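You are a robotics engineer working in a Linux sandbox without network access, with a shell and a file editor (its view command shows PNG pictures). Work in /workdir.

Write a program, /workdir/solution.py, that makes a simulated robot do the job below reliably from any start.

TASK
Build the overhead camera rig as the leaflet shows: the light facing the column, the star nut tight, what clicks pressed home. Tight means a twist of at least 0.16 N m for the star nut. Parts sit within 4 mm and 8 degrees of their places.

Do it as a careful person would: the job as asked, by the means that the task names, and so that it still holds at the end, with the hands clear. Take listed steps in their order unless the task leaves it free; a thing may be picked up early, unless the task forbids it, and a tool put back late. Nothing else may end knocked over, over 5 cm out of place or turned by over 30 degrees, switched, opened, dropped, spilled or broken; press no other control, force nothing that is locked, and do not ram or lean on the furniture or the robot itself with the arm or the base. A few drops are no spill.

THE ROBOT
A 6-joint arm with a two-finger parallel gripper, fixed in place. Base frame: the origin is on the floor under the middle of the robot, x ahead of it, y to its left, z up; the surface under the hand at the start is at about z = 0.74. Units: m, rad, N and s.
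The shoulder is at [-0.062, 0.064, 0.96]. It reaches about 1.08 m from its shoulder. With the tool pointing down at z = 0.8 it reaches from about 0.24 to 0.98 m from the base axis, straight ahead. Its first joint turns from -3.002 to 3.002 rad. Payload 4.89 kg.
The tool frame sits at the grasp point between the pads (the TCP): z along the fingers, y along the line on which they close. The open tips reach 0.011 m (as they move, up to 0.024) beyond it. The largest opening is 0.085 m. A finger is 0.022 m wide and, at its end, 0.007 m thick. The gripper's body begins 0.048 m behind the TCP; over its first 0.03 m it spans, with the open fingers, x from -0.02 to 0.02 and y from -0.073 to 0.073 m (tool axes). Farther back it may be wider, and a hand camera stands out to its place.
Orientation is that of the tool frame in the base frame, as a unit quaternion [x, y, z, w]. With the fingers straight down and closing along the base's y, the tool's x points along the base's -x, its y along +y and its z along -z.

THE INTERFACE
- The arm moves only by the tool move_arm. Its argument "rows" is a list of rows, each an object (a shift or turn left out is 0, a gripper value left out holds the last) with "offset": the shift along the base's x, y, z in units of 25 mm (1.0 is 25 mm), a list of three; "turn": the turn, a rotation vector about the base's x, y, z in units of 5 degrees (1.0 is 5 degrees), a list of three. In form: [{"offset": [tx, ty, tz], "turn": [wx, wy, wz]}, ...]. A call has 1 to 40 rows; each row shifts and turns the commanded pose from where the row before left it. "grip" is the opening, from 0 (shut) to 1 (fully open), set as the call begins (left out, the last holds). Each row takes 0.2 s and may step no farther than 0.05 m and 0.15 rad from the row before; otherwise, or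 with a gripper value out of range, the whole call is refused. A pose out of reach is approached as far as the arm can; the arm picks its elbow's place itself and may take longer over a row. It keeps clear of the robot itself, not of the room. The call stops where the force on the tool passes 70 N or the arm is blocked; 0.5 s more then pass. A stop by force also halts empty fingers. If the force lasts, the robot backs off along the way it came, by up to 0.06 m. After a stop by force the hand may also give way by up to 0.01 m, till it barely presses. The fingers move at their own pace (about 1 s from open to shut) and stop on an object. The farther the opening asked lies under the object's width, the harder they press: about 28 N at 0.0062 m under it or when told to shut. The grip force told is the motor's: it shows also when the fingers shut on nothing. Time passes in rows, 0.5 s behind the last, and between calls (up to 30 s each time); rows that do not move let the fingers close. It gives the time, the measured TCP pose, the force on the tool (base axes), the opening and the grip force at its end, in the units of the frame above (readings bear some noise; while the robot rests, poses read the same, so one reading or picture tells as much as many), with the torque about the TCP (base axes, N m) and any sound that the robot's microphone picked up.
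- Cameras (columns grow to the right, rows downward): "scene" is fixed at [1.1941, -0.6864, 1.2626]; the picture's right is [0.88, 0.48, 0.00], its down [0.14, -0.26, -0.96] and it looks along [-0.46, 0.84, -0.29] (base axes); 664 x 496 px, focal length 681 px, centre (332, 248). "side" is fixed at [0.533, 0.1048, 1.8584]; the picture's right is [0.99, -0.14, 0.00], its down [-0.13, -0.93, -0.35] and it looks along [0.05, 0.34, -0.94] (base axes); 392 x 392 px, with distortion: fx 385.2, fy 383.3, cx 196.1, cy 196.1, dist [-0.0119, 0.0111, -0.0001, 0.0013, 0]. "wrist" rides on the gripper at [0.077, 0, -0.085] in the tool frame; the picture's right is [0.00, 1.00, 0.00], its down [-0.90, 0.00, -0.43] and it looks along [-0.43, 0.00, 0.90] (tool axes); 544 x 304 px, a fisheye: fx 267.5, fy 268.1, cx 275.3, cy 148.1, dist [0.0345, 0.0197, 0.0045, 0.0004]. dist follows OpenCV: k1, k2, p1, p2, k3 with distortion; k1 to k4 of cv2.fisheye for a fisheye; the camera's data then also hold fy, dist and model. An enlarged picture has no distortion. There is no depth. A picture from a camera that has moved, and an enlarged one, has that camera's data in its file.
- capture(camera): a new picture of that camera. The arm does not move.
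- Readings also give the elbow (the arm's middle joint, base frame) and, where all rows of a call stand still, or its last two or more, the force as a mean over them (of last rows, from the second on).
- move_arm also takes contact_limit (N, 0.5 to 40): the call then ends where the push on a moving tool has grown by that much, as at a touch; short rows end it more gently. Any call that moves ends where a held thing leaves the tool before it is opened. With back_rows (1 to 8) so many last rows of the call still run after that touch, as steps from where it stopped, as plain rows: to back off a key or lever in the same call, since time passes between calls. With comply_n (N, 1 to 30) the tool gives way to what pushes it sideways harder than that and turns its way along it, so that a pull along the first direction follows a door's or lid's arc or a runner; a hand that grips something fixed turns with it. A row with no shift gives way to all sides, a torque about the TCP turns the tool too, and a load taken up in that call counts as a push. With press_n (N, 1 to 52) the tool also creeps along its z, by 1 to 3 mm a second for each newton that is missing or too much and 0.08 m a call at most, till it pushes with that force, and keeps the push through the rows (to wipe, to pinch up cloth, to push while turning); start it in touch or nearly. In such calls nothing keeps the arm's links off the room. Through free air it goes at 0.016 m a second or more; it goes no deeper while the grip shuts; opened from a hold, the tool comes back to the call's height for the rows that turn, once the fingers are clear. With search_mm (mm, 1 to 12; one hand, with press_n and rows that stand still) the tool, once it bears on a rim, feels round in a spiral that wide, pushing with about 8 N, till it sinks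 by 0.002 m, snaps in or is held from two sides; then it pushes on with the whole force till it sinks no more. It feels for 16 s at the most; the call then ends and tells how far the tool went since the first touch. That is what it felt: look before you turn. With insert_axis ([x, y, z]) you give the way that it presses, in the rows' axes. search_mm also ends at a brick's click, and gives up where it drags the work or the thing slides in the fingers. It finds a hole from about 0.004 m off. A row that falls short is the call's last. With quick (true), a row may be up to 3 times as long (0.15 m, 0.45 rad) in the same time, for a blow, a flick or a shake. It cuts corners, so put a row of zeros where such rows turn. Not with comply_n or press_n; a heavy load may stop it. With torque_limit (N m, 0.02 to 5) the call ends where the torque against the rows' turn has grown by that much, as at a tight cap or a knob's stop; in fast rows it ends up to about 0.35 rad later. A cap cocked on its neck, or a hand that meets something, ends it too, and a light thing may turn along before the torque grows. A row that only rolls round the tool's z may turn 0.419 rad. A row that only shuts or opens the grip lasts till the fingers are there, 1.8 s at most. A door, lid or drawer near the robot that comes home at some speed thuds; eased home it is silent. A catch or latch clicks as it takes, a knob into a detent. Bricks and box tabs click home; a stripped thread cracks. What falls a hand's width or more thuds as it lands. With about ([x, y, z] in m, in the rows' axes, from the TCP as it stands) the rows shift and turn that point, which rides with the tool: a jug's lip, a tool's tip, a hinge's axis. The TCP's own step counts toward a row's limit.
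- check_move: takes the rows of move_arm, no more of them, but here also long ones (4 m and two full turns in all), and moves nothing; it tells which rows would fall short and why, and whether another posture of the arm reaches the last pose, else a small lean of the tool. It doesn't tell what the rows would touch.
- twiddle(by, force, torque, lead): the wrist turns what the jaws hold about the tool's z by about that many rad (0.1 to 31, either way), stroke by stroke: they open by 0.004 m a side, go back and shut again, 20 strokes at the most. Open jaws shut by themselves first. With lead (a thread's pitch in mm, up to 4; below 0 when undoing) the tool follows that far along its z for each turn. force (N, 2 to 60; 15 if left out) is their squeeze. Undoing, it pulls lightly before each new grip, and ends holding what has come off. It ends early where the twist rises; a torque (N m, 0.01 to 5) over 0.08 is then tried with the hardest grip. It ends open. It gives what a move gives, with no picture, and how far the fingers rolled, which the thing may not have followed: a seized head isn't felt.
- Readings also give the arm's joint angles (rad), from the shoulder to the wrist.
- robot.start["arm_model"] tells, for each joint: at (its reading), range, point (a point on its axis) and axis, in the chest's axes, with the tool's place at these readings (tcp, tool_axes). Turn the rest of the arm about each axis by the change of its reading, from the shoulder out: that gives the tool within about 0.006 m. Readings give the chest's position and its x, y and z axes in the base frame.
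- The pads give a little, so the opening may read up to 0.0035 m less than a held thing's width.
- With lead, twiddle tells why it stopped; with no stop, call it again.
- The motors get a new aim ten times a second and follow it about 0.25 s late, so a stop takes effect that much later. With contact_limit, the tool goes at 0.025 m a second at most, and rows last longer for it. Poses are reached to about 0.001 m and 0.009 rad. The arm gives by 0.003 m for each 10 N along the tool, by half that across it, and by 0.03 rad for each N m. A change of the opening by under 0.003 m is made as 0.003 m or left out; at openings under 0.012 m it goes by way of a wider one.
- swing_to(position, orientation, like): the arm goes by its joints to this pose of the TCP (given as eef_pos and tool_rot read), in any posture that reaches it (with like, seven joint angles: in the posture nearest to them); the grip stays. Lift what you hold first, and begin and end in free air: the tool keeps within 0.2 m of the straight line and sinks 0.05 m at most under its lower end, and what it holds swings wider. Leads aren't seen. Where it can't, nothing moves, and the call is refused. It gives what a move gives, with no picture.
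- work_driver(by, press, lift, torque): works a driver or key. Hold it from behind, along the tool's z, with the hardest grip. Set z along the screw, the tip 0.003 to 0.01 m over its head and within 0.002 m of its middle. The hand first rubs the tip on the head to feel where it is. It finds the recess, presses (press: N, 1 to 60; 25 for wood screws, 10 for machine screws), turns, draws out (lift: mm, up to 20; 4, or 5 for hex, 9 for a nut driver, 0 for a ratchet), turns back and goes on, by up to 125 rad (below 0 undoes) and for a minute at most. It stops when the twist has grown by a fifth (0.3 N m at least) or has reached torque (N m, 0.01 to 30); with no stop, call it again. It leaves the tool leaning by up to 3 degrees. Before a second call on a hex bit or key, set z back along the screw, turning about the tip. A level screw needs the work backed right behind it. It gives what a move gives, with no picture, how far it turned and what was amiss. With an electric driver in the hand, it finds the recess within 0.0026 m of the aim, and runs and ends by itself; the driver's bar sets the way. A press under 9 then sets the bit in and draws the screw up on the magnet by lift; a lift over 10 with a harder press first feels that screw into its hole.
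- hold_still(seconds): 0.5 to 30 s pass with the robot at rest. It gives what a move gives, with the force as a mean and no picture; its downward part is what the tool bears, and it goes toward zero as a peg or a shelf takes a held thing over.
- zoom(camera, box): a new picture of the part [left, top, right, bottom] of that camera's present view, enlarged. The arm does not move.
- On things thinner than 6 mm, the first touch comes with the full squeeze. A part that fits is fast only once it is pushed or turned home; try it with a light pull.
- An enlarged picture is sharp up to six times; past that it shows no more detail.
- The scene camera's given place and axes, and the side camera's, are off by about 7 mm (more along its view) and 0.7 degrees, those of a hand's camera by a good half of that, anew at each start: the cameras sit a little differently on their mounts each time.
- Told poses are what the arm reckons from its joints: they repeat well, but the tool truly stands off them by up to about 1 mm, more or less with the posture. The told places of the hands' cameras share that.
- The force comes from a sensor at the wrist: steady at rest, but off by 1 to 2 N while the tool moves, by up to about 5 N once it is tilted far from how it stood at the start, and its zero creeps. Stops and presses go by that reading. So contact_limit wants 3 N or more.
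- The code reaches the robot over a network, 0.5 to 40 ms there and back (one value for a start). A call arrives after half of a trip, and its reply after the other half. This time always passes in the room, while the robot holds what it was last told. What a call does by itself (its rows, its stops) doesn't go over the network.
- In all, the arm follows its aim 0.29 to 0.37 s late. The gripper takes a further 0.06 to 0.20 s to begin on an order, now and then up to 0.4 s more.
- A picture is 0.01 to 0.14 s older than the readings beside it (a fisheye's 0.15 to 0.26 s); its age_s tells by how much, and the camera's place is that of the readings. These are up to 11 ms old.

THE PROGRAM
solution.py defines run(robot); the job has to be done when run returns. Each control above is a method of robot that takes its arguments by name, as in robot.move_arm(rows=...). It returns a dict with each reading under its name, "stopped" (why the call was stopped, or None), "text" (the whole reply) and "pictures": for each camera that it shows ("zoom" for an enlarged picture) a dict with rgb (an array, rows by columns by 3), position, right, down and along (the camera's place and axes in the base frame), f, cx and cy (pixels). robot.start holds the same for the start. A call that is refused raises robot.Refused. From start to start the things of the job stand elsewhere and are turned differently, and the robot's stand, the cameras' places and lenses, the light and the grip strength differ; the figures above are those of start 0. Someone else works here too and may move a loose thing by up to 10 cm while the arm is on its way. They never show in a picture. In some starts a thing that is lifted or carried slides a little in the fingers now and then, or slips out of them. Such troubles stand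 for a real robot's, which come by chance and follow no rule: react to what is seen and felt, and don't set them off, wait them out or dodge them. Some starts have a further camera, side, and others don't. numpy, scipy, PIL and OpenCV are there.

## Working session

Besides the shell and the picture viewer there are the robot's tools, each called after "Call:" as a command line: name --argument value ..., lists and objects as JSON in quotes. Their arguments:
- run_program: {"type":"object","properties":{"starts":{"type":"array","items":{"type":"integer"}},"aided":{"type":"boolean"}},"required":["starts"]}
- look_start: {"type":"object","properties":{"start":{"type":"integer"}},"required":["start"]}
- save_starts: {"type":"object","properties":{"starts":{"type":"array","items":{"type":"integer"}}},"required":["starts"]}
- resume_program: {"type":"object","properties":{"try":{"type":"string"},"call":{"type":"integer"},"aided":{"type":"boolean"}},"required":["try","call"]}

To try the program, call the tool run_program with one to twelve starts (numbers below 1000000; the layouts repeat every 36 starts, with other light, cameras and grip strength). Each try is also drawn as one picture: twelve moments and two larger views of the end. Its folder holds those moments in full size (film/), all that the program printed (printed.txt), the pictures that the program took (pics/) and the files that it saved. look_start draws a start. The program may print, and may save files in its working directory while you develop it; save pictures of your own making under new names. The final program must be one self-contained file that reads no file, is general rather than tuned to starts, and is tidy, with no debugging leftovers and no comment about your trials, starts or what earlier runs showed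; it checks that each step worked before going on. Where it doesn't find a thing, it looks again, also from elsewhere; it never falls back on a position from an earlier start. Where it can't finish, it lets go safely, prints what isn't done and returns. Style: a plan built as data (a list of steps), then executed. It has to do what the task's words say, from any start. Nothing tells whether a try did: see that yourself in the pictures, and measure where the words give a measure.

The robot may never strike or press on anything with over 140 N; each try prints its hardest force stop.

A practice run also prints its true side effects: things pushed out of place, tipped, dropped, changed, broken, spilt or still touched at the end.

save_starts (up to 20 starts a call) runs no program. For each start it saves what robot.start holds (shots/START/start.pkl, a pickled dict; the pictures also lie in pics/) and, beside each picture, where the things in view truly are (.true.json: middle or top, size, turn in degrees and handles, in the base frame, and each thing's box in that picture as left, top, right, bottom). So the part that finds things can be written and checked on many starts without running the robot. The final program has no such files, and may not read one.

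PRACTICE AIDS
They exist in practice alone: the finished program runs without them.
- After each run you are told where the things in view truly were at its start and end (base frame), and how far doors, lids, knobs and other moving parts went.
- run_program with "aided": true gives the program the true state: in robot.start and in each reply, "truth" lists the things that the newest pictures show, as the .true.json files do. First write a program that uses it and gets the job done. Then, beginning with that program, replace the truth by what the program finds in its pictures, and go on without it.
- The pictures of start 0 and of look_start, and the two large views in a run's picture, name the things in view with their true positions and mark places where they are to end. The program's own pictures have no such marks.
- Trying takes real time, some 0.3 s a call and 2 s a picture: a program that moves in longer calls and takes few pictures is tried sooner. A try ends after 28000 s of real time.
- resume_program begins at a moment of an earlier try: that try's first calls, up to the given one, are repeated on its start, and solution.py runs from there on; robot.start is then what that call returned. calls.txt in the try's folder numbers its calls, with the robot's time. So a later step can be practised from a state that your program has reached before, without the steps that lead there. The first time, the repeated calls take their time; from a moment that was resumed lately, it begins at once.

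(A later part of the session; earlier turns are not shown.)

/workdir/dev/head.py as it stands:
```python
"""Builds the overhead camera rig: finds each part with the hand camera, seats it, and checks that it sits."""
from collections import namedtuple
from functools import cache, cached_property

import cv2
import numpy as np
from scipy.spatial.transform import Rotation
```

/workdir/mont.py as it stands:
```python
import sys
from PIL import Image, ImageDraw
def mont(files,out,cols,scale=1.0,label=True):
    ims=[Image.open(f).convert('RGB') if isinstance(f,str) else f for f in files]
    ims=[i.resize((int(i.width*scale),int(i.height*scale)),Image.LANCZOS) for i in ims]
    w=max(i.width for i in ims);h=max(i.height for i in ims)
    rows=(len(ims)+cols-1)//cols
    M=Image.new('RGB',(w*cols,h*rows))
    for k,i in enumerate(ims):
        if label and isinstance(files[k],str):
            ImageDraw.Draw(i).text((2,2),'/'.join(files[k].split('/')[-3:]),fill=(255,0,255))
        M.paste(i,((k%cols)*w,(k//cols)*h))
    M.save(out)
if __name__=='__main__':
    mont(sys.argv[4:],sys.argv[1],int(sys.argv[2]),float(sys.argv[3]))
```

```bash
cd /workdir && cat dev/f_motion.py dev/g_bench.py
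```

```text
# ---------------------------------------------------------------- moving

class Setback(Exception):
    """Something did not work as planned; the step may be tried again."""


Load = namedtuple('Load', 'part grip')  # a part in the fingers and its pose in the tool frame


def finger_gap(tools, opening, world):
    balls = finger_balls(opening)
    return (world.distance(carry(tools, balls[:, :3]), 0.05) - balls[:, 3]).min(axis=-1)


def arm_gap(arm, q, world):
    """How far the arm and the hand's body keep from the world and the hand from the forearm, less a margin."""
    balls = arm.balls(q)
    gap = (world.distance(balls[..., :3], 0.11) - balls[..., 3]).min(axis=-1) - 4 * MM
    hand, forearm = balls[..., -3:, None, :], balls[..., None, :9, :]
    own = np.linalg.norm(hand[..., :3] - forearm[..., :3], axis=-1) - hand[..., 3] - forearm[..., 3]
    return np.minimum(gap, own.min(axis=(-1, -2)) - 15 * MM)


class Hand:
    """The robot's latest readings and its moves."""

    def __init__(self, robot):
        self.robot, self.arm, self.rng = robot, Arm(robot.start), np.random.default_rng(1)
        self.note(robot.start)
        self.eye = Eye(robot.start['pictures']['wrist'], self.tool)
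        self.load = None

    def note(self, reply):
        self.tool = pose(Rotation.from_quat(reply['tool_rot']).as_matrix(), reply['eef_pos'])
        self.q, self.width = np.delete(reply['joint angles'], 2), reply['width']
        self.force, self.stopped, self.text = np.array(reply['wrist_force']), reply['stopped'], reply.get('text', '')

    def call(self, control, **arguments):
        self.note(getattr(self.robot, control)(**arguments))

    def rest(self, seconds=0.5):
        self.call('hold_still', seconds=seconds)

    def grip(self, opening):
        self.call('move_arm', rows=[{}], grip=float(np.clip(opening / FULL_OPENING, 0, 1)))

    def follow(self, tools, **options):
        """Takes the tool through these poses, one row each."""
        before = np.concatenate([self.tool[None], tools[:-1]])
        shifts, turns = (tools - before)[:, :3, 3], rotvec(tools[:, :3, :3] @ before[:, :3, :3].transpose(0, 2, 1))
        self.call('move_arm', rows=[{'offset': (shift / 0.025).tolist(), 'turn': (np.degrees(turn) / 5).tolist()}
                                    for shift, turn in zip(shifts, turns)], **options)

    def slide(self, goal, speed=0.1, **options):
        """Takes the tool straight to a pose."""
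        shift, turn = goal[:3, 3] - self.tool[:3, 3], rotvec(goal[:3, :3] @ self.tool[:3, :3].T)
        count = int(np.clip(np.ceil(max(np.linalg.norm(shift) / (0.2 * speed), np.linalg.norm(turn) / 0.08)), 1, 40))
        shares = np.arange(1, count + 1) / count
        self.follow(pose(spin(turn, shares) @ self.tool[:3, :3], self.tool[:3, 3] + shares[:, None] * shift), **options)

    def settle_at(self, goal):
        """Brings the tool to a nearby pose, closely."""
        for _ in range(3):
            distance, angle = apart(self.tool, goal)
            if distance < 0.3 * MM and angle < 0.003:
                return
            self.slide(goal, 0.06)

    def gap(self, q, world):
        """The least free distance of arm, fingers and load in each posture."""
        tools = self.arm.tool(q)
        gap = np.minimum(arm_gap(self.arm, q, world), finger_gap(tools, self.width, world))
        if self.load:
            gap = np.minimum(gap, world.distance(carry(tools @ self.load.grip, self.load.part.hull), 0.05).min(axis=-1))
        return gap

    def effort(self, q):
        return np.abs(q - self.q) @ (1, 1, 1, 0.6, 0.6, 0.35)

    def path_cost(self, path, world, table):
        """The cost of a way through these postures; infinite if it comes too near anything."""
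        legs = [np.linspace(a, b, 3 + int(np.abs(b - a) @ (40, 40, 30, 20, 15, 8))) for a, b in zip(path, path[1:])]
        for leg in legs:
            track = self.arm.tool(leg)[:, :3, 3]
            stray = np.linalg.norm(track - np.linspace(track[0], track[-1], len(track)), axis=1).max()
            if stray > 0.16 or track[:, 2].min() < track[[0, -1], 2].min() - 0.035:
                return np.inf
        q = np.concatenate(legs)
        track, gap = self.arm.tool(q)[:, :3, 3], self.gap(q, world)
        travel = np.r_[0, np.cumsum(np.linalg.norm(np.diff(track, axis=0), axis=1))]
        needed = np.minimum(gap[0] + 0.15 * travel, gap[-1] + 0.15 * (travel[-1] - travel)) - 3 * MM
        if (gap < np.minimum(needed, 0.02)).any():
            return np.inf
        overhang = np.maximum(-0.28 - carry(inv(table), track)[:, 1], 0).max() if self.load else 0
        return np.abs(np.diff(path, axis=0)).max(axis=1).sum() + 0.7 * len(legs) + 3 * travel[-1] + 20 * overhang

    def route(self, goal, world, table):
        """Postures that lead to the goal through free air, or None."""
        best, found = (self.path_cost([self.q, goal], world, table), [goal]), 0
        if best[0] < np.inf and not self.load:
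            return best[1]
        for attempt in range(400):
            shares = [(0.5,), (0,), (1,), (0, 1), (0.15, 0.85), (0, 0.5, 1)][attempt % 6]
            wildness = min(attempt / 150, 1)
            aside = table[:3, :3] @ self.rng.uniform((-0.1 * wildness, -0.08 - 0.15 * wildness, 0), (0.1 * wildness, 0.02, 0.1 + 0.15 * wildness))
            q = self.q + np.array(shares)[:, None] * (goal - self.q)
            q[:, 3:] += self.rng.normal(size=(len(q), 3)) * 0.4 * wildness * (attempt % 12 >= 6)
            tools = self.arm.tool(q)
            ends = self.tool[:3, 3] + np.array(shares)[:, None] * (self.arm.tool(goal)[:3, 3] - self.tool[:3, 3])
            vias = self.arm.joints(pose(tools[:, :3, :3], ends + aside), np.sign(q[:, 4]))
            if (self.arm.slack(vias) < 0).any():
                continue
            cost = self.path_cost([self.q, *vias, goal], world, table)
            best, found = min(best, (cost, [*vias, goal]), key=lambda option: option[0]), found + (cost < np.inf)
            if found >= 6 or (found and attempt > 60):
                break
        return best[1] if best[0] < np.inf else None

    def travel(self, goal, world, table):
        """Goes to a posture through free air; False if there is no way."""
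        path = self.route(goal, world, table)
        return path is not None and all(self.swing(q) for q in path)

    def swing(self, q):
        T = self.arm.tool(q)
        try:
            self.call('swing_to', position=T[:3, 3].tolist(), like=np.insert(q, 2, 0).tolist(),
                      orientation=Rotation.from_matrix(T[:3, :3]).as_quat().tolist())
        except self.robot.Refused:
            steps = np.linspace(self.q, q, 40)
            if self.arm.slack(steps).min() < 0:
                return False
            self.follow(self.arm.tool(steps[1:]))
        if self.stopped:
            raise Setback(f'the arm was stopped on its way: {self.stopped}')
        return np.abs(self.q - q).max() < 0.15

    def postures(self, tools):
        """Both wrist postures for each tool pose that can be used: the poses' indices and the joint angles."""
        q = np.concatenate([self.arm.joints(tools, flip) for flip in (1, -1)])
        usable = np.flatnonzero(self.arm.slack(q) > 0)
        return usable % len(tools), q[usable]

    def snap(self, points):
        """An enlarged picture of these points from where the hand is."""
        lens = self.eye.lens
        spots = pixels(lens, carry(inv(nudged(self.tool @ self.eye.mount, self.eye.error)), points))
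        size = np.array(lens['rgb'].shape[1::-1])
        low, high = np.clip([spots.min(axis=0), spots.max(axis=0)], 0, size)
        half = np.clip((high - low).max() / 2 + 8, 55, size[1] / 2)
        middle = np.clip((low + high) / 2, half, size - half)
        reply = self.robot.zoom(camera='wrist', box=[int(v) for v in np.r_[middle - half, middle + half]])
        return View(reply['pictures']['zoom'], self.eye, self.width)

    def look(self, points, distance, world, table, hiders, elevations=(35, 50, 65), unlike=()):
        """Goes where the camera sees these points, from a side unlike the given views', and takes a picture."""
        target = points.mean(axis=0)
        up, around = np.radians(np.meshgrid(elevations, np.arange(0, 360, 20))).reshape(2, -1)
        sides = np.c_[np.cos(up) * np.cos(around), np.cos(up) * np.sin(around), np.sin(up)]
        eyes = np.concatenate([target + sides * distance * far for far in (1, 1.35)])
        hiders = hiders.between(target, 0.1 + np.ptp(points, axis=0).max(), eyes)
        cost = np.array([8 * hiders.hide(points, eye).mean() for eye in eyes]) + np.repeat([0, 1.0], len(sides))
        for view in unlike:
            cost += 6 * ramp(angle_between(eyes - target, view.camera[:3, 3] - target), 0.3 + 0.09 / distance, 0.2)
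        aims = (spin(Z, np.radians(np.arange(0, 360, 20)))[:, None] @ spin(X, np.array([-0.15, 0.1]))).reshape(-1, 3, 3)
        cameras = pose(frame(target - eyes, X + 0.01 * Y)[:, None] @ aims, eyes[:, None]).reshape(-1, 4, 4)
        which, q = self.postures(cameras @ inv(self.eye.mount))
        seen = carry(inv(cameras[which]), points)
        right, down = np.abs(seen[..., 0]) / seen[..., 2], seen[..., 1] / seen[..., 2]
        lost = (np.abs(down) > 0.55) | (right > 0.6) | ((down > 0.14) & (right > self.width * 3.5 - 0.03))
        cost = cost[which // len(aims)] + 8 * lost.mean(axis=1) + self.effort(q) + 2 * ramp(self.arm.slack(q), 0.15, 0)
        order, tries = np.argsort(cost), 0
        for chunk in np.array_split(order, 1 + len(order) // 150):
            for k in chunk[self.gap(q[chunk], world) > 0.018][:3] if len(chunk) else ():
                if self.travel(q[k], world, table):
                    self.rest()
                    return self.snap(points)
                tries += 1
            if tries > 5:
                break
        return None

# ---------------------------------------------------------------- what is where

class Bench:
    """The table's frame and the latest pose of every part."""

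    def __init__(self, table, base):
        self.table, self.base, self.poses, self.rig = table, base, {}, [STAND]

    def room(self, margin=0):
        """Table tops; then wall, leaflet with its ledge, the neighbours' things and the pedestal, with a margin."""
        tops = (Solids.box((-2, -0.32, -0.06), (2, 0.1, 0)) + Solids.box((-2, -0.9, -0.06), (-0.485, 0, 0))
                + Solids.box((0.485, -0.9, -0.06), (2, 0, 0)))
        around = (Solids.box((-2, 0.02, -1), (2, 1, 2)) + Solids.box((-0.24, -0.045, 0.135), (0.24, 0.1, 0.17))
                  + Solids.box((-0.235, -0.002, -0.17), (0.235, 0.05, 0.17)).at(shifted(turned(X, -6), (0, 0, 0.31)))
                  + Solids.box((-2, -0.9, 0), (-0.65, 0.1, 0.3)) + Solids.box((0.63, -0.9, 0), (2, 0.1, 0.3)))
        return (tops + around.grown(margin)).at(self.table) + Solids.box(self.base - (0.2, 0.2, 1), self.base + (0.14, 0.2, -0.14))

    def things(self, without=(), margin=0):
        """The parts as solids; the loose ones with a margin."""
        return sum((part.solids.at(T).grown(margin * (part in LOOSE and part not in self.rig))
                    for part, T in self.poses.items() if part not in without), Solids())

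    def obstacles(self, *without):
        return self.room(4 * MM) + self.things(without, 1.5 * MM)

    def hiders(self, *without):
        return self.room() + sum((part.core.at(T) for part, T in self.poses.items() if part not in without), Solids())

    def feet(self, step=0.007, near=None, within=np.inf):
        """Points on whatever bears the parts: table, boards, stand."""
        points = carry(self.table, grid(np.arange(-0.62, 0.62, step), np.arange(-0.36, 0.02, step), [0]))
        if near is not None:
            points = points[np.linalg.norm((points - near)[:, :2], axis=1) < within]
        bearers = self.things(without=LOOSE)
        for height in (8 * MM, 18 * MM):
            points[bearers.distance(points * (1, 1, 0) + (0, 0, TABLE_HEIGHT + height - MM)) < 0, 2] = TABLE_HEIGHT + height
        return points

    def likelihood(self, part, fit):
        """A fit's quality, lessened if the part would hover, sink into something or share room with another."""
        hull = carry(fit.pose, part.hull)
        gap = self.hiders(part).distance(hull).min()
        shared = (self.things(without=[part, *BOARDS]).distance(hull) < 2 * MM).mean()
        usual = any(abs(fit.pose[2, :3] @ rest[2]) > 0.9 for rest in part.rests[:1])
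        return fit.quality * (1 - 0.4 * ramp(abs(gap), 3 * MM, 8 * MM)) * ramp(shared, 0.6, 0.25) * (1 if usual else 0.85)

    def identify(self, parts, views, feet, rng, wrong=()):
        """Finds these parts in the views, the surest first, but not at poses known to be wrong."""
        for part in parts:
            self.poses.pop(part, None)
        fits = [(part, fit) for part in parts for fit in search(part, views, feet, rng, self.hiders())
                if not any(part is other and part.differ(fit.pose, T)[0] < 0.012 for other, T in wrong)]
        while fits:
            scores = [self.likelihood(part, fit) for part, fit in fits]
            if max(scores) < 0.25:
                break
            found, fit = fits[np.argmax(scores)]
            self.poses[found] = fit.pose
            fits = [(part, fit) for part, fit in fits if part is not found]

    def move_rig(self, part, T):
        """Notes a new pose of one part of the rig; the others go with it."""
        change = T @ inv(self.poses[part])
        for member in self.rig:
            self.poses[member] = change @ self.poses[member]


# ---------------------------------------------------------------- grasps

SIDE_GAP, LIFT = 6 * MM, 0.03
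Grasp = namedtuple('Grasp', 'cost hold width back q')  # hold: the tool's pose in the part's frame; back: length of the approach


def run_up(part, holds, width):
    """How far the tool has to draw back from each hold for its fingers to be clear of the part."""
    points = carry(inv(holds), part.hull)
    nearest = np.where(np.abs(points[..., 0]) < 0.03, points[..., 2], 1).min(axis=-1)
    return np.clip(tip_reach(width) - nearest + 0.016, 0.035, 0.09)


@cache
def holds_of(part):
    """The ways to hold a part, its symmetry left out: for each width the tool poses in its frame and their costs."""
    groups = []
    for rank, (height, axis, width) in enumerate(part.holds):
        width = width * MM
        lean, sign, depth = grid(np.radians(np.arange(0, 181, 15) if part.turns > 1 else np.arange(-180, 180, 15)),
                                 [1, -1], np.array([2, 6, 10, 14, 19]) * MM).T
        z, y = -spin(axis, lean)[..., 2], sign[:, None] * axis
        holds = pose(np.stack([np.cross(y, z), y, z], axis=-1), height * MM * Z + z * (depth - tip_reach(width))[:, None])
        body = (part.solids.distance(carry(holds, HAND_BALLS[:, :3])) - HAND_BALLS[:, 3]).min(axis=1)
        free = (body > 5 * MM) & (finger_gap(holds, width + 2 * SIDE_GAP, part.solids) > 2.5 * MM)
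        groups.append((width, holds[free], (0.3 * rank + ((depth - 14 * MM) / (9 * MM)) ** 2)[free]))
    return groups


def access(hand, tools, width, back, rise, world):
    """For each tool pose at which to take or leave something: the cost of its best posture, and that posture."""
    costs, best = np.full(len(tools), np.inf), np.zeros((len(tools), 6))
    which, q = hand.postures(tools)
    opening = min(width + 2 * SIDE_GAP, FULL_OPENING)
    backward = -tools[:, :3, 2] * np.reshape(back, (-1, 1))
    upright = tools[which, 2, 2] < 0.1
    which, q = which[upright], q[upright]
    gap, slack = np.ones(len(q)), np.ones(len(q))
    for offset, fingers in ((0 * backward, opening), (0 * backward, width), (backward, opening), (0.4 * backward, opening),
                            (0 * backward + rise * Z, width)):
        if not len(q):
            return costs, best
        there = shifted(tools[which], offset[which])
        posture = hand.arm.joints(there, np.sign(q[:, 4]))
        slack = np.where(np.abs(posture - q).max(axis=1) < 0.8, np.minimum(slack, hand.arm.slack(posture)), -1)
        body = arm_gap(hand.arm, np.where(slack[:, None] > 0, posture, q), world)
        gap = np.minimum(gap, np.minimum(finger_gap(there, fingers, world), body / 2))
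        keep = (gap > 0.8 * MM) & (slack > 0)
        which, q, gap, slack = which[keep], q[keep], gap[keep], slack[keep]
    lean = angle_between(tools[which, :3, 2], -Z)
    cost = 3 * ramp(gap, 5 * MM, 0) ** 2 + 2 * ramp(slack, 0.25, 0) + 0.8 * lean ** 2 + 0.15 * hand.effort(q) + 0.5 * (q[:, 4] < 0)
    order = np.argsort(-cost)
    costs[which[order]], best[which[order]] = cost[order], q[order]
    return costs, best


def reach(hand, part, T, rise, world):
    """For each of the part's holds, the best way to use it on the part at pose T."""
    grasps = []
    for width, holds, hold_costs in holds_of(part):
        back = run_up(part, holds, width)
        variants = (part.symmetries[None] @ holds[:, None]).reshape(-1, 4, 4)
        costs, q = access(hand, T @ variants, width, np.repeat(back, part.turns), rise, world)
        best = costs.reshape(-1, part.turns).argmin(axis=1) + np.arange(len(holds)) * part.turns
        grasps += [Grasp(costs[k] + extra / 2, variants[k], width, distance, q[k]) for k, extra, distance in zip(best, hold_costs, back)]
    return grasps


def costs_of(grasps):
    return np.array([grasp.cost for grasp in grasps])
```

```bash
cd /workdir && cat dev/h_job.py dev/log.py dev/lib.py dev/t4.py
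```

```text
# ---------------------------------------------------------------- the job

Step = namedtuple('Step', 'part onto at depth force twist', defaults=[0])
PLAN = [  # where each part's origin ends on the part that takes it (mm), how deep it goes in (mm), the push (N), the twist (N m)
    Step(BLACK_COLUMN, STAND, (-95, 0, 18), 26, 30),
    Step(SILVER_COLUMN, BLACK_COLUMN, (0, 0, 95), 21, 30),
    Step(BOOM, SILVER_COLUMN, (0, 0, 65), 35, 30),
    Step(NUT, SILVER_COLUMN, (0, 0, 85), 15, 4, twist=0.25),
    Step(WEIGHT, BOOM, (-66, 0, 14), 40, 20),
    Step(CAMERA, BOOM, (120, 0, -10.5), 24.5, 25),
    Step(BATTERY, CAMERA, (0, 0, 58.5), 5, 25),
    Step(MICROPHONE, BOOM, (57, 0, 14), 13, 25),
    Step(WINDSCREEN, MICROPHONE, (0, 0, 40), 20, 15),
    Step(LIGHT, STAND, (95, 55, 18), 16, 25),
]
HOVER, GOOD_FIT = 0.014, 0.45


class Builder:
    def __init__(self, robot):
        self.hand = hand = Hand(robot)
        self.rng, self.survey_views, self.wrong = hand.rng, [], []
        pictures = robot.start['pictures']
        self.bench = Bench(find_table([pictures['scene'], pictures['wrist']], hand.arm.base).pose, hand.arm.base)

    # ---- seeing

    def survey(self, world):
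        """Overlapping views of the whole table."""
        table, views = self.bench.table, []
        places = np.linspace(-0.48, 0.48, 7) * -np.sign((inv(table) @ self.hand.tool)[0, 3])
        self.hand.grip(FULL_OPENING)
        for x in places:
            patch = carry(table, grid(x + np.linspace(-0.15, 0.15, 4), np.linspace(-0.33, 0.015, 5), [0.01]))
            view = self.hand.look(patch, 0.37, world, table, self.bench.hiders(*LOOSE), (62, 72, 82), views[-1:])
            views += [view] if view else []
        self.survey_views = views
        return views

    def explore(self):
        """Finds the table, the stand, the hand camera's error and every part."""
        hand, bench = self.hand, self.bench
        unknown = Solids.box((-0.6, -0.35, 0), (0.6, 0, 0.13))
        views = self.survey(bench.room(0.025) + unknown.at(bench.table))
        hand.eye.cast = colour_cast([view.rgb for view in views])
        rough = find_table([view.picture for view in views], hand.arm.base).pose
        bench.table = refine(TABLE, rough, views, blurs=np.r_[10, 8, 6, 4, 3, 2] * MM, tie=FLAT).pose
        stand = search(STAND, views, bench.feet(0.008, bench.table[:3, 3], 0.5), self.rng, count=3)[0].pose
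        points = carry(stand, grid(np.linspace(-0.11, 0.11, 4), np.linspace(-0.06, 0.06, 3), [0.03]))
        close = []
        for count in range(8):
            view = hand.look(points, 0.24, bench.room(0.01) + unknown.at(bench.table), bench.table, bench.room(), (45, 60, 80), close)
            close += [view] if view else []
            if count >= 4:
                stand, quality, _ = calibrate(stand, close, self.rng)
                if quality > 0.62:
                    break
        bench.table = levelled(refine(TABLE, bench.table, views, blurs=np.r_[6, 4, 3, 2] * MM, tie=FLAT).pose)
        bench.poses[STAND] = stand
        for board in BOARDS:
            fits = search(board, views, bench.feet(0.012), self.rng, bench.hiders(), count=4)
            if fits:
                bench.poses[board] = refine(board, levelled(fits[0].pose), views, bench.hiders(), tie=FLAT).pose
        bench.identify(LOOSE, views, bench.feet(), self.rng)

    def inspect(self, part, count=2, points=None):
        """Close views of a part from different sides."""
        bench, views = self.bench, []
        points = carry(bench.poses[part], part.hull[::3] if points is None else points)
        distance = max(0.17, 1.1 * np.ptp(points, axis=0).max())
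        for _ in range(count):
            view = self.hand.look(points, distance, bench.obstacles(), bench.table, bench.hiders(part), unlike=views)
            views += [view] if view else []
        if not views:
            raise Setback(f'there is no way to see the {part.name}')
        return views

    def locate(self, part):
        """Measures a loose part closely; where it is not as noted, searches farther and farther."""
        bench = self.bench
        self.hand.grip(FULL_OPENING)
        for attempt in range(6):
            if part in bench.poses:
                views = self.inspect(part)
                fit = self.best_fit(part, views)
                if fit.quality > GOOD_FIT:
                    bench.poses[part] = fit.pose
                    return views
                self.wrong.append((part, bench.poses.pop(part)))
            missing = [other for other in LOOSE if other not in bench.rig]
            bench.identify(missing, self.survey(bench.obstacles()), bench.feet(), self.rng, self.wrong)
        raise Setback(f'the {part.name} is not to be found')

    def best_fit(self, part, views):
        """The part's pose near where it was noted, in whichever way it rests."""
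        bench = self.bench
        guess, hiders = bench.poses[part], bench.hiders(part)
        fits = [refine(part, guess, views, hiders)]
        fits += search(part, views, bench.feet(0.005, part.middle(guess), 0.04), self.rng, hiders, count=4)
        fit = max(fits, key=lambda fit: bench.likelihood(part, fit))
        return refine(part, fit.pose, views, hiders, FINE)

    def measure_rig(self, step):
        """Measures the place that takes the step's part."""
        bench, base = self.bench, step.onto
        mouth = np.array(step.at) * MM + step.depth * MM * Z
        near = base.hull[np.linalg.norm(base.hull - mouth, axis=1) < 0.06]
        views = self.inspect(base, points=near)
        fit = refine(base, bench.poses[base], views, bench.hiders(base), np.r_[COARSE, FINE[-3:]], leeway(3, 1))
        if fit.quality < GOOD_FIT - 0.1:
            raise Setback(f'the {base.name} is not where it was')
        bench.poses[base] = fit.pose

    def check_load(self, points=()):
        """Measures how the part sits in the fingers; returns the view."""
        hand, (part, grip) = self.hand, self.hand.load
        hand.rest()
        self.require_load()
        guess = hand.tool @ grip
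        near = carry(guess, part.hull[np.linalg.norm(carry(grip, part.hull), axis=1) < 0.09])
        view = hand.snap(np.concatenate([near, np.reshape(points, (-1, 3))]))
        tie = leeway((3, 0.5, 3), (0.7, 6, 0.7), grip[:3, :3].T)
        fit = refine(part, guess, [view], self.bench.hiders(), np.r_[COARSE[2:], FINE[-3:]], tie)
        hand.load = Load(part, inv(hand.tool) @ fit.pose)
        return view

    # ---- handling

    def require_load(self):
        if self.hand.width < self.held_width - 5 * MM:
            raise Setback(f'the {self.hand.load.part.name} has left the fingers')

    def seat_of(self, step):
        return self.bench.poses[step.onto] @ pose(None, np.array(step.at) * MM)

    def go(self, tool, q, world):
        """Travels to a tool pose near the given posture."""
        goal = self.hand.arm.joints(tool, np.sign(q[4]))
        if self.hand.arm.slack(goal) < -0.03 or not self.hand.travel(goal, world, self.bench.table):
            raise Setback('there is no free way')

    def choose_grasp(self, step):
        hand, bench, part = self.hand, self.bench, step.part
        world = bench.obstacles(part)
        picks = reach(hand, part, bench.poses[part], LIFT, world)
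        costs = costs_of(picks) + costs_of(reach(hand, part, self.seat_of(step), step.depth * MM + HOVER, world))
        if step.twist:
            costs[[grasp.hold[2, 2] > -0.99 for grasp in picks]] = np.inf
        if costs.min() == np.inf:
            raise Setback(f'there is no way to take the {part.name}')
        return picks[costs.argmin()]

    def pick(self, part, grasp, views):
        hand, bench = self.hand, self.bench
        hand.grip(grasp.width + 2 * SIDE_GAP)
        tool = bench.poses[part] @ grasp.hold
        self.go(shifted(tool, -grasp.back * tool[:3, 2]), grasp.q, bench.obstacles())
        hand.rest()
        view = hand.snap(carry(bench.poses[part], part.hull))
        fit = refine(part, bench.poses[part], views + [view], bench.hiders(part), FINE)
        if refine(part, fit.pose, [view], bench.hiders(part), FINE[-1:]).quality < 0.3:
            raise Setback(f'the {part.name} has moved')
        bench.poses[part], tool = fit.pose, fit.pose @ grasp.hold
        hand.slide(shifted(tool, -(grasp.back - 0.008) * tool[:3, 2]), 0.05)
        hand.slide(tool, 0.05, contact_limit=10)
        if hand.stopped:
            self.withdraw(grasp.back)
            raise Setback(f'the fingers met something at the {part.name}')
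        hand.grip(0)
        if abs(hand.width - grasp.width) > (0.015 if part is WINDSCREEN else 0.005):
            hand.grip(grasp.width + 2 * SIDE_GAP)
            self.withdraw(grasp.back)
            raise Setback(f'the fingers missed the {part.name}')
        hand.load, self.held_width = Load(part, inv(hand.tool) @ bench.poses.pop(part)), hand.width
        hand.slide(shifted(hand.tool, LIFT * Z), 0.06)
        self.check_load()

    def withdraw(self, distance):
        self.hand.slide(shifted(self.hand.tool, -distance * self.hand.tool[:3, 2]), 0.08)

    def placement(self, T, rise):
        """The best of the equal ways to hold the load at pose T: the symmetry used, the posture, the way back."""
        part, grip = self.hand.load
        back = run_up(part, inv(grip), self.held_width)
        costs, q = access(self.hand, T @ part.symmetries @ inv(grip), self.held_width, back, rise, self.bench.obstacles())
        if costs.min() == np.inf:
            raise Setback(f'the {part.name} cannot be put in place as it is held')
        return part.symmetries[costs.argmin()], q[costs.argmin()], back

    def insert(self, step):
        hand, bench, depth = self.hand, self.bench, step.depth * MM
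        symmetry, q, back = self.placement(self.seat_of(step), depth + HOVER)

        def tool_at(height):
            return self.seat_of(step) @ pose(None, height * Z) @ symmetry @ inv(hand.load.grip)

        def height():
            return (inv(self.seat_of(step)) @ hand.tool @ hand.load.grip)[2, 3]

        self.go(tool_at(depth + HOVER), q, bench.obstacles())
        view = self.check_load(carry(self.seat_of(step), grid([-0.02, 0.02], [-0.02, 0.02], [depth - 0.02, depth])))
        hiders = bench.hiders(step.onto) + step.part.solids.at(hand.tool @ hand.load.grip)
        fit = refine(step.onto, bench.poses[step.onto], [view], hiders, FINE, leeway(0.7, 0.2))
        if fit.quality > 0.4:
            bench.poses[step.onto] = fit.pose
        hand.settle_at(tool_at(depth + 3 * MM))
        down = -self.seat_of(step)[:3, 2]
        hand.slide(tool_at(-2 * MM), 0.015, contact_limit=6)
        self.require_load()
        if step.twist:
            hand.call('twiddle', by=31, force=15, torque=step.twist, lead=1)
            for _ in range(5):
                if 'twist' in hand.text:
                    break
                hand.call('twiddle', by=31, force=15, torque=step.twist, lead=1)
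        else:
            if height() > depth - 3 * MM and depth > 8 * MM:
                hand.call('move_arm', rows=[{}] * 5, press_n=12, search_mm=4, insert_axis=down.tolist())
            hand.call('move_arm', rows=[{}] * 6, press_n=step.force, insert_axis=down.tolist())
        bench.poses[step.part], hand.load = self.seat_of(step) @ symmetry, None
        hand.grip(self.held_width + 2 * SIDE_GAP)
        self.withdraw(back)

    def verify(self, step):
        bench, part = self.bench, step.part
        self.hand.grip(FULL_OPENING)
        views = self.inspect(part)
        fit = refine(part, bench.poses[part], views, bench.hiders(part), np.r_[COARSE, FINE[-3:]])
        distance, angle = part.differ(fit.pose, self.seat_of(step))
        bench.poses[part] = fit.pose
        bench.rig.append(part)
        return distance, angle

    def do(self, step):
        for attempt in range(3):
            try:
                self.measure_rig(step)
                views = self.locate(step.part)
                self.pick(step.part, self.choose_grasp(step), views)
                self.insert(step)
                return self.verify(step)
            except Setback as setback:
                print(f'{step.part.name}: {setback}')
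                if self.hand.load:
                    if self.hand.width > self.held_width - 5 * MM:
                        return None
                    self.hand.load = None


def run(robot):
    builder = Builder(robot)
    builder.explore()
    for step in PLAN:
        if not builder.do(step):
            print('not done:', step.part.name)
            return

_LOG=[];_PICS=[];_FITS=[];_T=[0];_TRUTH={}
def _say(*a): _LOG.append(f'{_T[0]:6.1f} '+' '.join(str(x) for x in a))
np.set_printoptions(precision=2,suppress=True,linewidth=200)
class _Rb:
    def __init__(s,r): s.r=r;s.Refused=r.Refused;s.start=r.start;s.n=0
    def __getattr__(s,k):
        def f(**a):
            try: r=getattr(s.r,k)(**a)
            except s.r.Refused as e: _say('   REFUSED',k,str(e)[:200]);raise
            s.n+=1;_T[0]=r.get('time_s',_T[0])
            for t in r.get('truth') or []: _TRUTH[t['name']]=t
            extra=[l for l in r.get('text','').split('\n') if l.split(':')[0] not in('time_s','eef_pos','tool_rot','wrist_force','mean force','ft_torque','width','gripper_force','joint angles','elbow','chest position','chest axes')]
            if k not in('zoom','capture') and (extra or r['stopped'] or k not in('swing_to','hold_still')):
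                _say(f'   #{s.n}',k,{x:(np.round(v,3).tolist() if x!='rows' else len(v)) for x,v in a.items() if x not in('like','orientation','position','insert_axis')},np.array(r['eef_pos'])*1000,'F',np.array(r['wrist_force']),'M',r['ft_torque'],'w',r['width'],r['gripper_force'],r['stopped'] or '',' | '.join(extra)[:300])
            return r
        return f
_view_init=View.__init__
def _vi(self,picture,eye,opening):
    _view_init(self,picture,eye,opening);self.id=len(_PICS)
    _PICS.append(dict(pic={**picture,'rgb':cv2.imencode('.png',picture['rgb'])[1]},opening=opening,t=_T[0],truth=dict(_TRUTH)))
View.__init__=_vi
_refine=refine;_quiet=[0]
def refine(part,guess,views,hiders=Solids(),*a,**k):
    f=_refine(part,guess,views,hiders,*a,**k)
    if not _quiet[0]:
        d=f.pose@inv(guess)
        _say('  fit',len(_FITS),part.name,[v.id for v in views],f'q={f.quality:.2f} n={f.shown:.0f} moved',(part.middle(f.pose)-part.middle(guess))/MM,np.degrees(rotvec(d[:3,:3])),'at',part.middle(f.pose)/MM,f'tilt {np.degrees(angle_between(f.pose[:3,2],Z)):.1f}')
        _FITS.append(dict(part=part.name,guess=guess,pose=f.pose,views=[v.id for v in views],q=f.quality,hiders=(hiders.poses,hiders.halves,hiders.rounds),error=views[0].eye.error))
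    return f
def _hush(fn):
    def g(*a,**k):
        _quiet[0]+=1
        try: return fn(*a,**k)
        finally: _quiet[0]-=1
    return g
search=_hush(search);calibrate=_hush(calibrate)
def _trace(cls,name):
    fn=getattr(cls,name)
    def g(self,*a,**k):
        x=a[0] if a else None;x=getattr(x,'part',x)
        _say('>',name,getattr(x,'name',''),f'#{_R[0].n}')
        try: r=fn(self,*a,**k)
        except Setback as e: _say('! Setback in',name,e);raise
        if isinstance(r,Grasp): _say('   grasp cost',round(r.cost,2),'z',r.hold[:3,2],'y',r.hold[:3,1],'at',r.hold[:3,3]/MM,'back',round(r.back,3),'q',r.q)
        elif name=='verify': _say('   verify',r)
        elif name in('explore','identify'):
            b=getattr(self,'bench',self);_say('   poses',{p.name:(p.middle(T)/MM).round().tolist() for p,T in b.poses.items()})
        return r
    setattr(cls,name,g)
for _n in dir(Builder):
    if _n[0]!='_' and callable(getattr(Builder,_n)) and _n not in('seat_of','go','withdraw','require_load','inspect','best_fit'): _trace(Builder,_n)
_trace(Bench,'identify')
_run=run;_R=[];_B=[]
_binit=Builder.__init__
def _bi(self,robot): _B.append(self);_binit(self,robot)
Builder.__init__=_bi
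def run(robot):
    import traceback
    _R.append(_Rb(robot))
    try: _run(_R[0])
    except Exception: print(traceback.format_exc()[-900:])
    finally:
        b=_B[0];open('log.txt','w').write('\n'.join(_LOG)+'\n')
        pickle.dump(dict(pics=_PICS,fits=_FITS,mount=b.hand.eye.mount,error=b.hand.eye.error,cast=b.hand.eye.cast,table=b.bench.table,poses={p.name:T for p,T in b.bench.poses.items()},start={k:v for k,v in robot.start.items() if k!='pictures'}),open('log.pkl','wb'))
        print('cpu',round(time.process_time()))
import os,sys,time,pickle,glob,json
os.environ['OMP_NUM_THREADS']=os.environ['OPENBLAS_NUM_THREADS']='1'
sys.path[:0]=['/workdir','/workdir/dev']
for _f in ['/workdir/dev/head.py']+sorted(glob.glob('/workdir/dev/[a-j]_*.py')): exec(compile(open(_f).read(),_f,'exec'))
np.set_printoptions(precision=2,suppress=True,linewidth=200)
from mont import mont
from PIL import Image
def truth(s):
    d={}
    for f in glob.glob(f'/workdir/shots/{s}/pics/*.true.json')+glob.glob(f'/workdir/shots/{s%36}/pics/*.true.json')+glob.glob(f'/workdir/shots/{s%36+36}/pics/*.true.json'):
        for t in json.load(open(f))['things']: d[t['name']]=t
    return d
def overlay(view,items,gamma=0.8):
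    im=(255*(view.rgb/255.)**gamma).astype('u1');im[view.clear==0]//=2
    for i,(part,T) in enumerate(items):
        k,sil=part.seen_edges((inv(T)@view.camera)[:3,3])
        for p,s in zip(view.project(carry(inv(view.camera)@T,part.points[k])),sil):
            if 0<=p[0]<543 and 0<=p[1]<543: im[int(round(p[1])),int(round(p[0]))]=(0,255,0) if s else (0,255,255)
    return im
NAMES={'slate stand':STAND,'column board':COLUMN_BOARD,'camera board':CAMERA_BOARD,'black column':BLACK_COLUMN,'silver column':SILVER_COLUMN,'red boom':BOOM,'star nut':NUT,'counterweight':WEIGHT,'small camera':CAMERA,'battery pack':BATTERY,'microphone':MICROPHONE,'foam windscreen':WINDSCREEN,'video light':LIGHT}
TRUE_NAME={v:k for k,v in NAMES.items()}
def load_survey(d):
    D=pickle.load(open(d+'/log.pkl','rb'));st=D['start']
    eye=Eye(D['wrist'],pose(Rotation.from_quat(st['tool_rot']).as_matrix(),st['eef_pos']))
    V=[View(l['pic'],eye,l['width']) for l in D['log']];eye.cast=colour_cast([v.rgb for v in V[:D['n']]])
    T={t['name']:t for l in D['log'] for t in l['truth']}
    return eye,V[:D['n']],V[D['n']:],D['table'],T
def true_pose(part,t):
    R=spin(Z,np.radians(t['yaw']));return pose(R,np.array(t['centre'])-R@part.centre)
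from lib import *
for d in sys.argv[1:]:
    eye,V,C,table,T=load_survey(d);eye.error,S,table=pickle.load(open(d+'/cal.pkl','rb'));rng=np.random.default_rng(0)
    bench=Bench(levelled(table),np.array([.06,0,.96]));bench.poses[STAND]=S;out=[d[9:]];t=time.time()
    for board in BOARDS:
        fits = search(board, V, bench.feet(0.012), rng, bench.hiders(), count=4)
        bench.poses[board] = refine(board, levelled(fits[0].pose), V, bench.hiders(), tie=FLAT).pose
    bench.identify(LOOSE,V,bench.feet(),rng)
    for part in BOARDS+LOOSE:
        tr=T[TRUE_NAME[part]]
        if part not in bench.poses: out.append(part.name+' MISSING');continue
        P=bench.poses[part];e=np.linalg.norm(part.middle(P)-tr['centre'])/MM;a=abs(np.degrees(angle_between(P[:3,2],Z))-tr['tilt'])
        if e>4 or a>8: out.append(f'{part.name}({e:.0f},{a:.0f})')
    class H(Hand):
        def __init__(s): s.arm=Arm(pickle.load(open('shots/0/start.pkl','rb')));s.q=np.array([.7,.3,1.6,1.8,1.57,0])
    h=H();out.append(f'{time.time()-t:.0f}s');t=time.time();b=Builder.__new__(Builder);b.hand=h;b.bench=bench
    for step in PLAN:
        try:
            w=bench.obstacles(step.part);p=costs_of(reach(h,step.part,bench.poses[step.part],LIFT,w));q=costs_of(reach(h,step.part,b.seat_of(step),step.depth*MM+HOVER,w))
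            out.append(f'{step.part.name[:4]} {(p+q).min():.1f}'+(f'[{p.min():.1f},{q.min():.1f}]' if (p+q).min()>7 else ''))
        except KeyError: pass
        bench.poses[step.part]=b.seat_of(step);bench.rig.append(step.part)
    print(' '.join(out),f'{time.time()-t:.0f}s',flush=True)
```

View /workdir/start0/pics/000_scene.png

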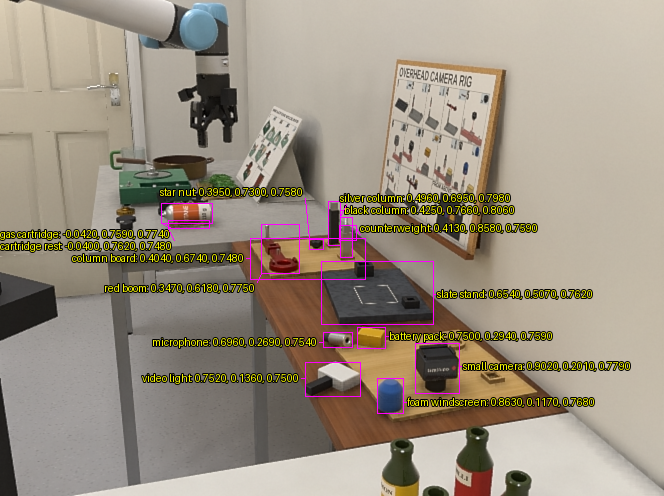

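Call:
run_program --starts '[0,2,4]' --aided true

```text
start 0: the program ran to its end; ended at 343 s after 242 calls; force stops 0; side effects: none; picture: runs/011_start0/film.png
truly, at the start (base frame, m): slate stand middle [0.654, 0.507, 0.762], turned -53.0 degrees; red boom middle [0.347, 0.618, 0.775], turned -45.0 degrees; counterweight middle [0.413, 0.858, 0.759], turned -167.0 degrees; small camera middle [0.902, 0.201, 0.779], turned -141.0 degrees; black column middle [0.425, 0.766, 0.806], turned -45.0 degrees; silver column middle [0.496, 0.695, 0.798], turned -45.0 degrees; star nut middle [0.395, 0.73, 0.758], turned 91.0 degrees; battery pack middle [0.75, 0.294, 0.759], turned 9.0 degrees; microphone middle [0.696, 0.269, 0.754], turned 138.0 degrees; foam windscreen middle [0.863, 0.117, 0.768], turned -106.0 degrees; video light middle [0.752, 0.136, 0.75], turned -108.0 degrees; column board middle [0.404, 0.674, 0.748], turned -45.0 degrees; gas cartridge middle [-0.042, 0.759, 0.774], turned -45.0 degrees; cartridge rest middle [-0.04, 0.762, 0.748], turned -45.0 degrees
truly, at the end (base frame, m): slate stand middle [0.676, 0.498, 0.762], turned -59.0 degrees; red boom middle [0.548, 0.621, 0.764], turned 33.0 degrees; counterweight middle [0.412, 0.858, 0.759], turned -168.0 degrees; small camera middle [0.902, 0.201, 0.779], turned -141.0 degrees; black column middle [0.627, 0.58, 0.816], turned -59.0 degrees; silver column middle [0.627, 0.58, 0.904], turned -59.0 degrees; star nut middle [0.394, 0.73, 0.758], turned 91.0 degrees; battery pack middle [0.75, 0.294, 0.759], turned 9.0 degrees; microphone middle [0.696, 0.269, 0.754], turned 138.0 degrees; foam windscreen middle [0.863, 0.117, 0.768], turned -106.0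 degrees; video light middle [0.752, 0.136, 0.75], turned -108.0 degrees; leaflet middle [0.735, 0.573, 1.05], turned -45.0 degrees; column board middle [0.404, 0.674, 0.748], turned -45.0 degrees
boom: the arm was stopped on its way: the held thing left the tool; the commanded pose is now the measured one
star nut: the silver column is not where it was
star nut: the silver column is not where it was
star nut: the silver column is not where it was
not done: star nut
cpu 51

start 2: the program ran to its end; ended at 298 s after 220 calls; force stops 0; side effects: none; picture: runs/011_start2/film.png
truly, at the start (base frame, m): slate stand middle [0.536, 0.476, 0.762], turned -40.0 degrees; red boom middle [0.197, 0.728, 0.775], turned 151.0 degrees; counterweight middle [0.389, 0.745, 0.762], turned 13.0 degrees; small camera middle [0.631, 0.178, 0.779], turned -34.0 degrees; black column middle [0.339, 0.758, 0.806], turned -45.0 degrees; silver column middle [0.409, 0.687, 0.798], turned -45.0 degrees; star nut middle [0.314, 0.825, 0.758], turned -30.0 degrees; battery pack middle [0.691, 0.255, 0.759], turned -43.0 degrees; microphone middle [0.481, 0.29, 0.751], turned -62.0 degrees; foam windscreen middle [0.824, 0.067, 0.758], turned -97.0 degrees; video light middle [0.861, 0.22, 0.759], turned 44.0 degrees; leaflet middle [0.628, 0.538, 1.05], turned -45.0 degrees; column board middle [0.317, 0.666, 0.748], turned -45.0 degrees; camera board middle [0.717, 0.198, 0.748], turned -46.0 degrees
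truly, at the end (base frame, m): slate stand middle [0.536, 0.476, 0.762], turned -40.0 degrees; red boom middle [0.315, 0.628, 0.775], turned -88.0 degrees; counterweight middle [0.389, 0.745, 0.762], turned 13.0 degrees; small camera middle [0.631, 0.178, 0.779], turned -34.0 degrees; black column middle [0.463, 0.537, 0.816], turned -39.0 degrees; silver column middle [0.463, 0.537, 0.904], turned -39.0 degrees; star nut middle [0.314, 0.825, 0.758], turned -30.0 degrees; battery pack middle [0.691, 0.255, 0.759], turned -43.0 degrees; microphone middle [0.481, 0.29, 0.751], turned -62.0 degrees; foam windscreen middle [0.824, 0.067, 0.758], turned -97.0 degrees; video light middle [0.861, 0.22, 0.759], turned 44.0 degrees; column board middle [0.317, 0.666, 0.748], turned -45.0 degrees; gas cartridge middle [-0.148, 0.724, 0.774], turned -45.0 degrees
star nut: there is no way to take the star nut
star nut: there is no way to take the star nut
star nut: there is no way to take the star nut
not done: star nut
cpu 38

start 4: the program ran to its end; ended at 258 s after 193 calls; force stops 0; side effects: none; picture: runs/011_start4/film.png
truly, at the start (base frame, m): slate stand middle [0.635, 0.394, 0.762], turned -48.0 degrees; red boom middle [0.359, 0.518, 0.775], turned -46.0 degrees; counterweight middle [0.364, 0.674, 0.762], turned 142.0 degrees; small camera middle [0.905, 0.255, 0.771], turned 138.0 degrees; black column middle [0.441, 0.664, 0.806], turned -46.0 degrees; silver column middle [0.51, 0.592, 0.798], turned -46.0 degrees; star nut middle [0.427, 0.563, 0.758], turned -177.0 degrees; battery pack middle [0.656, 0.091, 0.756], turned -173.0 degrees; microphone middle [0.493, 0.328, 0.751], turned 71.0 degrees; foam windscreen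 middle [0.798, 0.048, 0.768], turned 19.0 degrees; video light middle [0.833, 0.128, 0.758], turned 125.0 degrees; column board middle [0.417, 0.573, 0.748], turned -46.0 degrees; leaflet middle [0.699, 0.467, 1.05], turned -45.0 degrees
truly, at the end (base frame, m): slate stand middle [0.651, 0.383, 0.762], turned -50.0 degrees; red boom middle [0.55, 0.407, 0.785], turned 107.0 degrees; counterweight middle [0.364, 0.674, 0.762], turned 142.0 degrees; small camera middle [0.905, 0.255, 0.771], turned 138.0 degrees; black column middle [0.59, 0.456, 0.816], turned -51.0 degrees; silver column middle [0.59, 0.456, 0.904], turned -50.0 degrees; star nut middle [0.427, 0.563, 0.758], turned -177.0 degrees; battery pack middle [0.656, 0.091, 0.756], turned -173.0 degrees; microphone middle [0.493, 0.328, 0.751], turned 71.0 degrees; foam windscreen middle [0.798, 0.048, 0.768], turned 19.0 degrees; video light middle [0.833, 0.128, 0.758], turned 125.0 degrees; leaflet middle [0.699, 0.467, 1.05], turned -45.0 degrees; column board middle [0.417, 0.573, 0.748], turned -46.0 degrees
star nut: the silver column is not where it was
star nut: the silver column is not where it was
star nut: the silver column is not where it was
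not done: star nut
cpu 34
```

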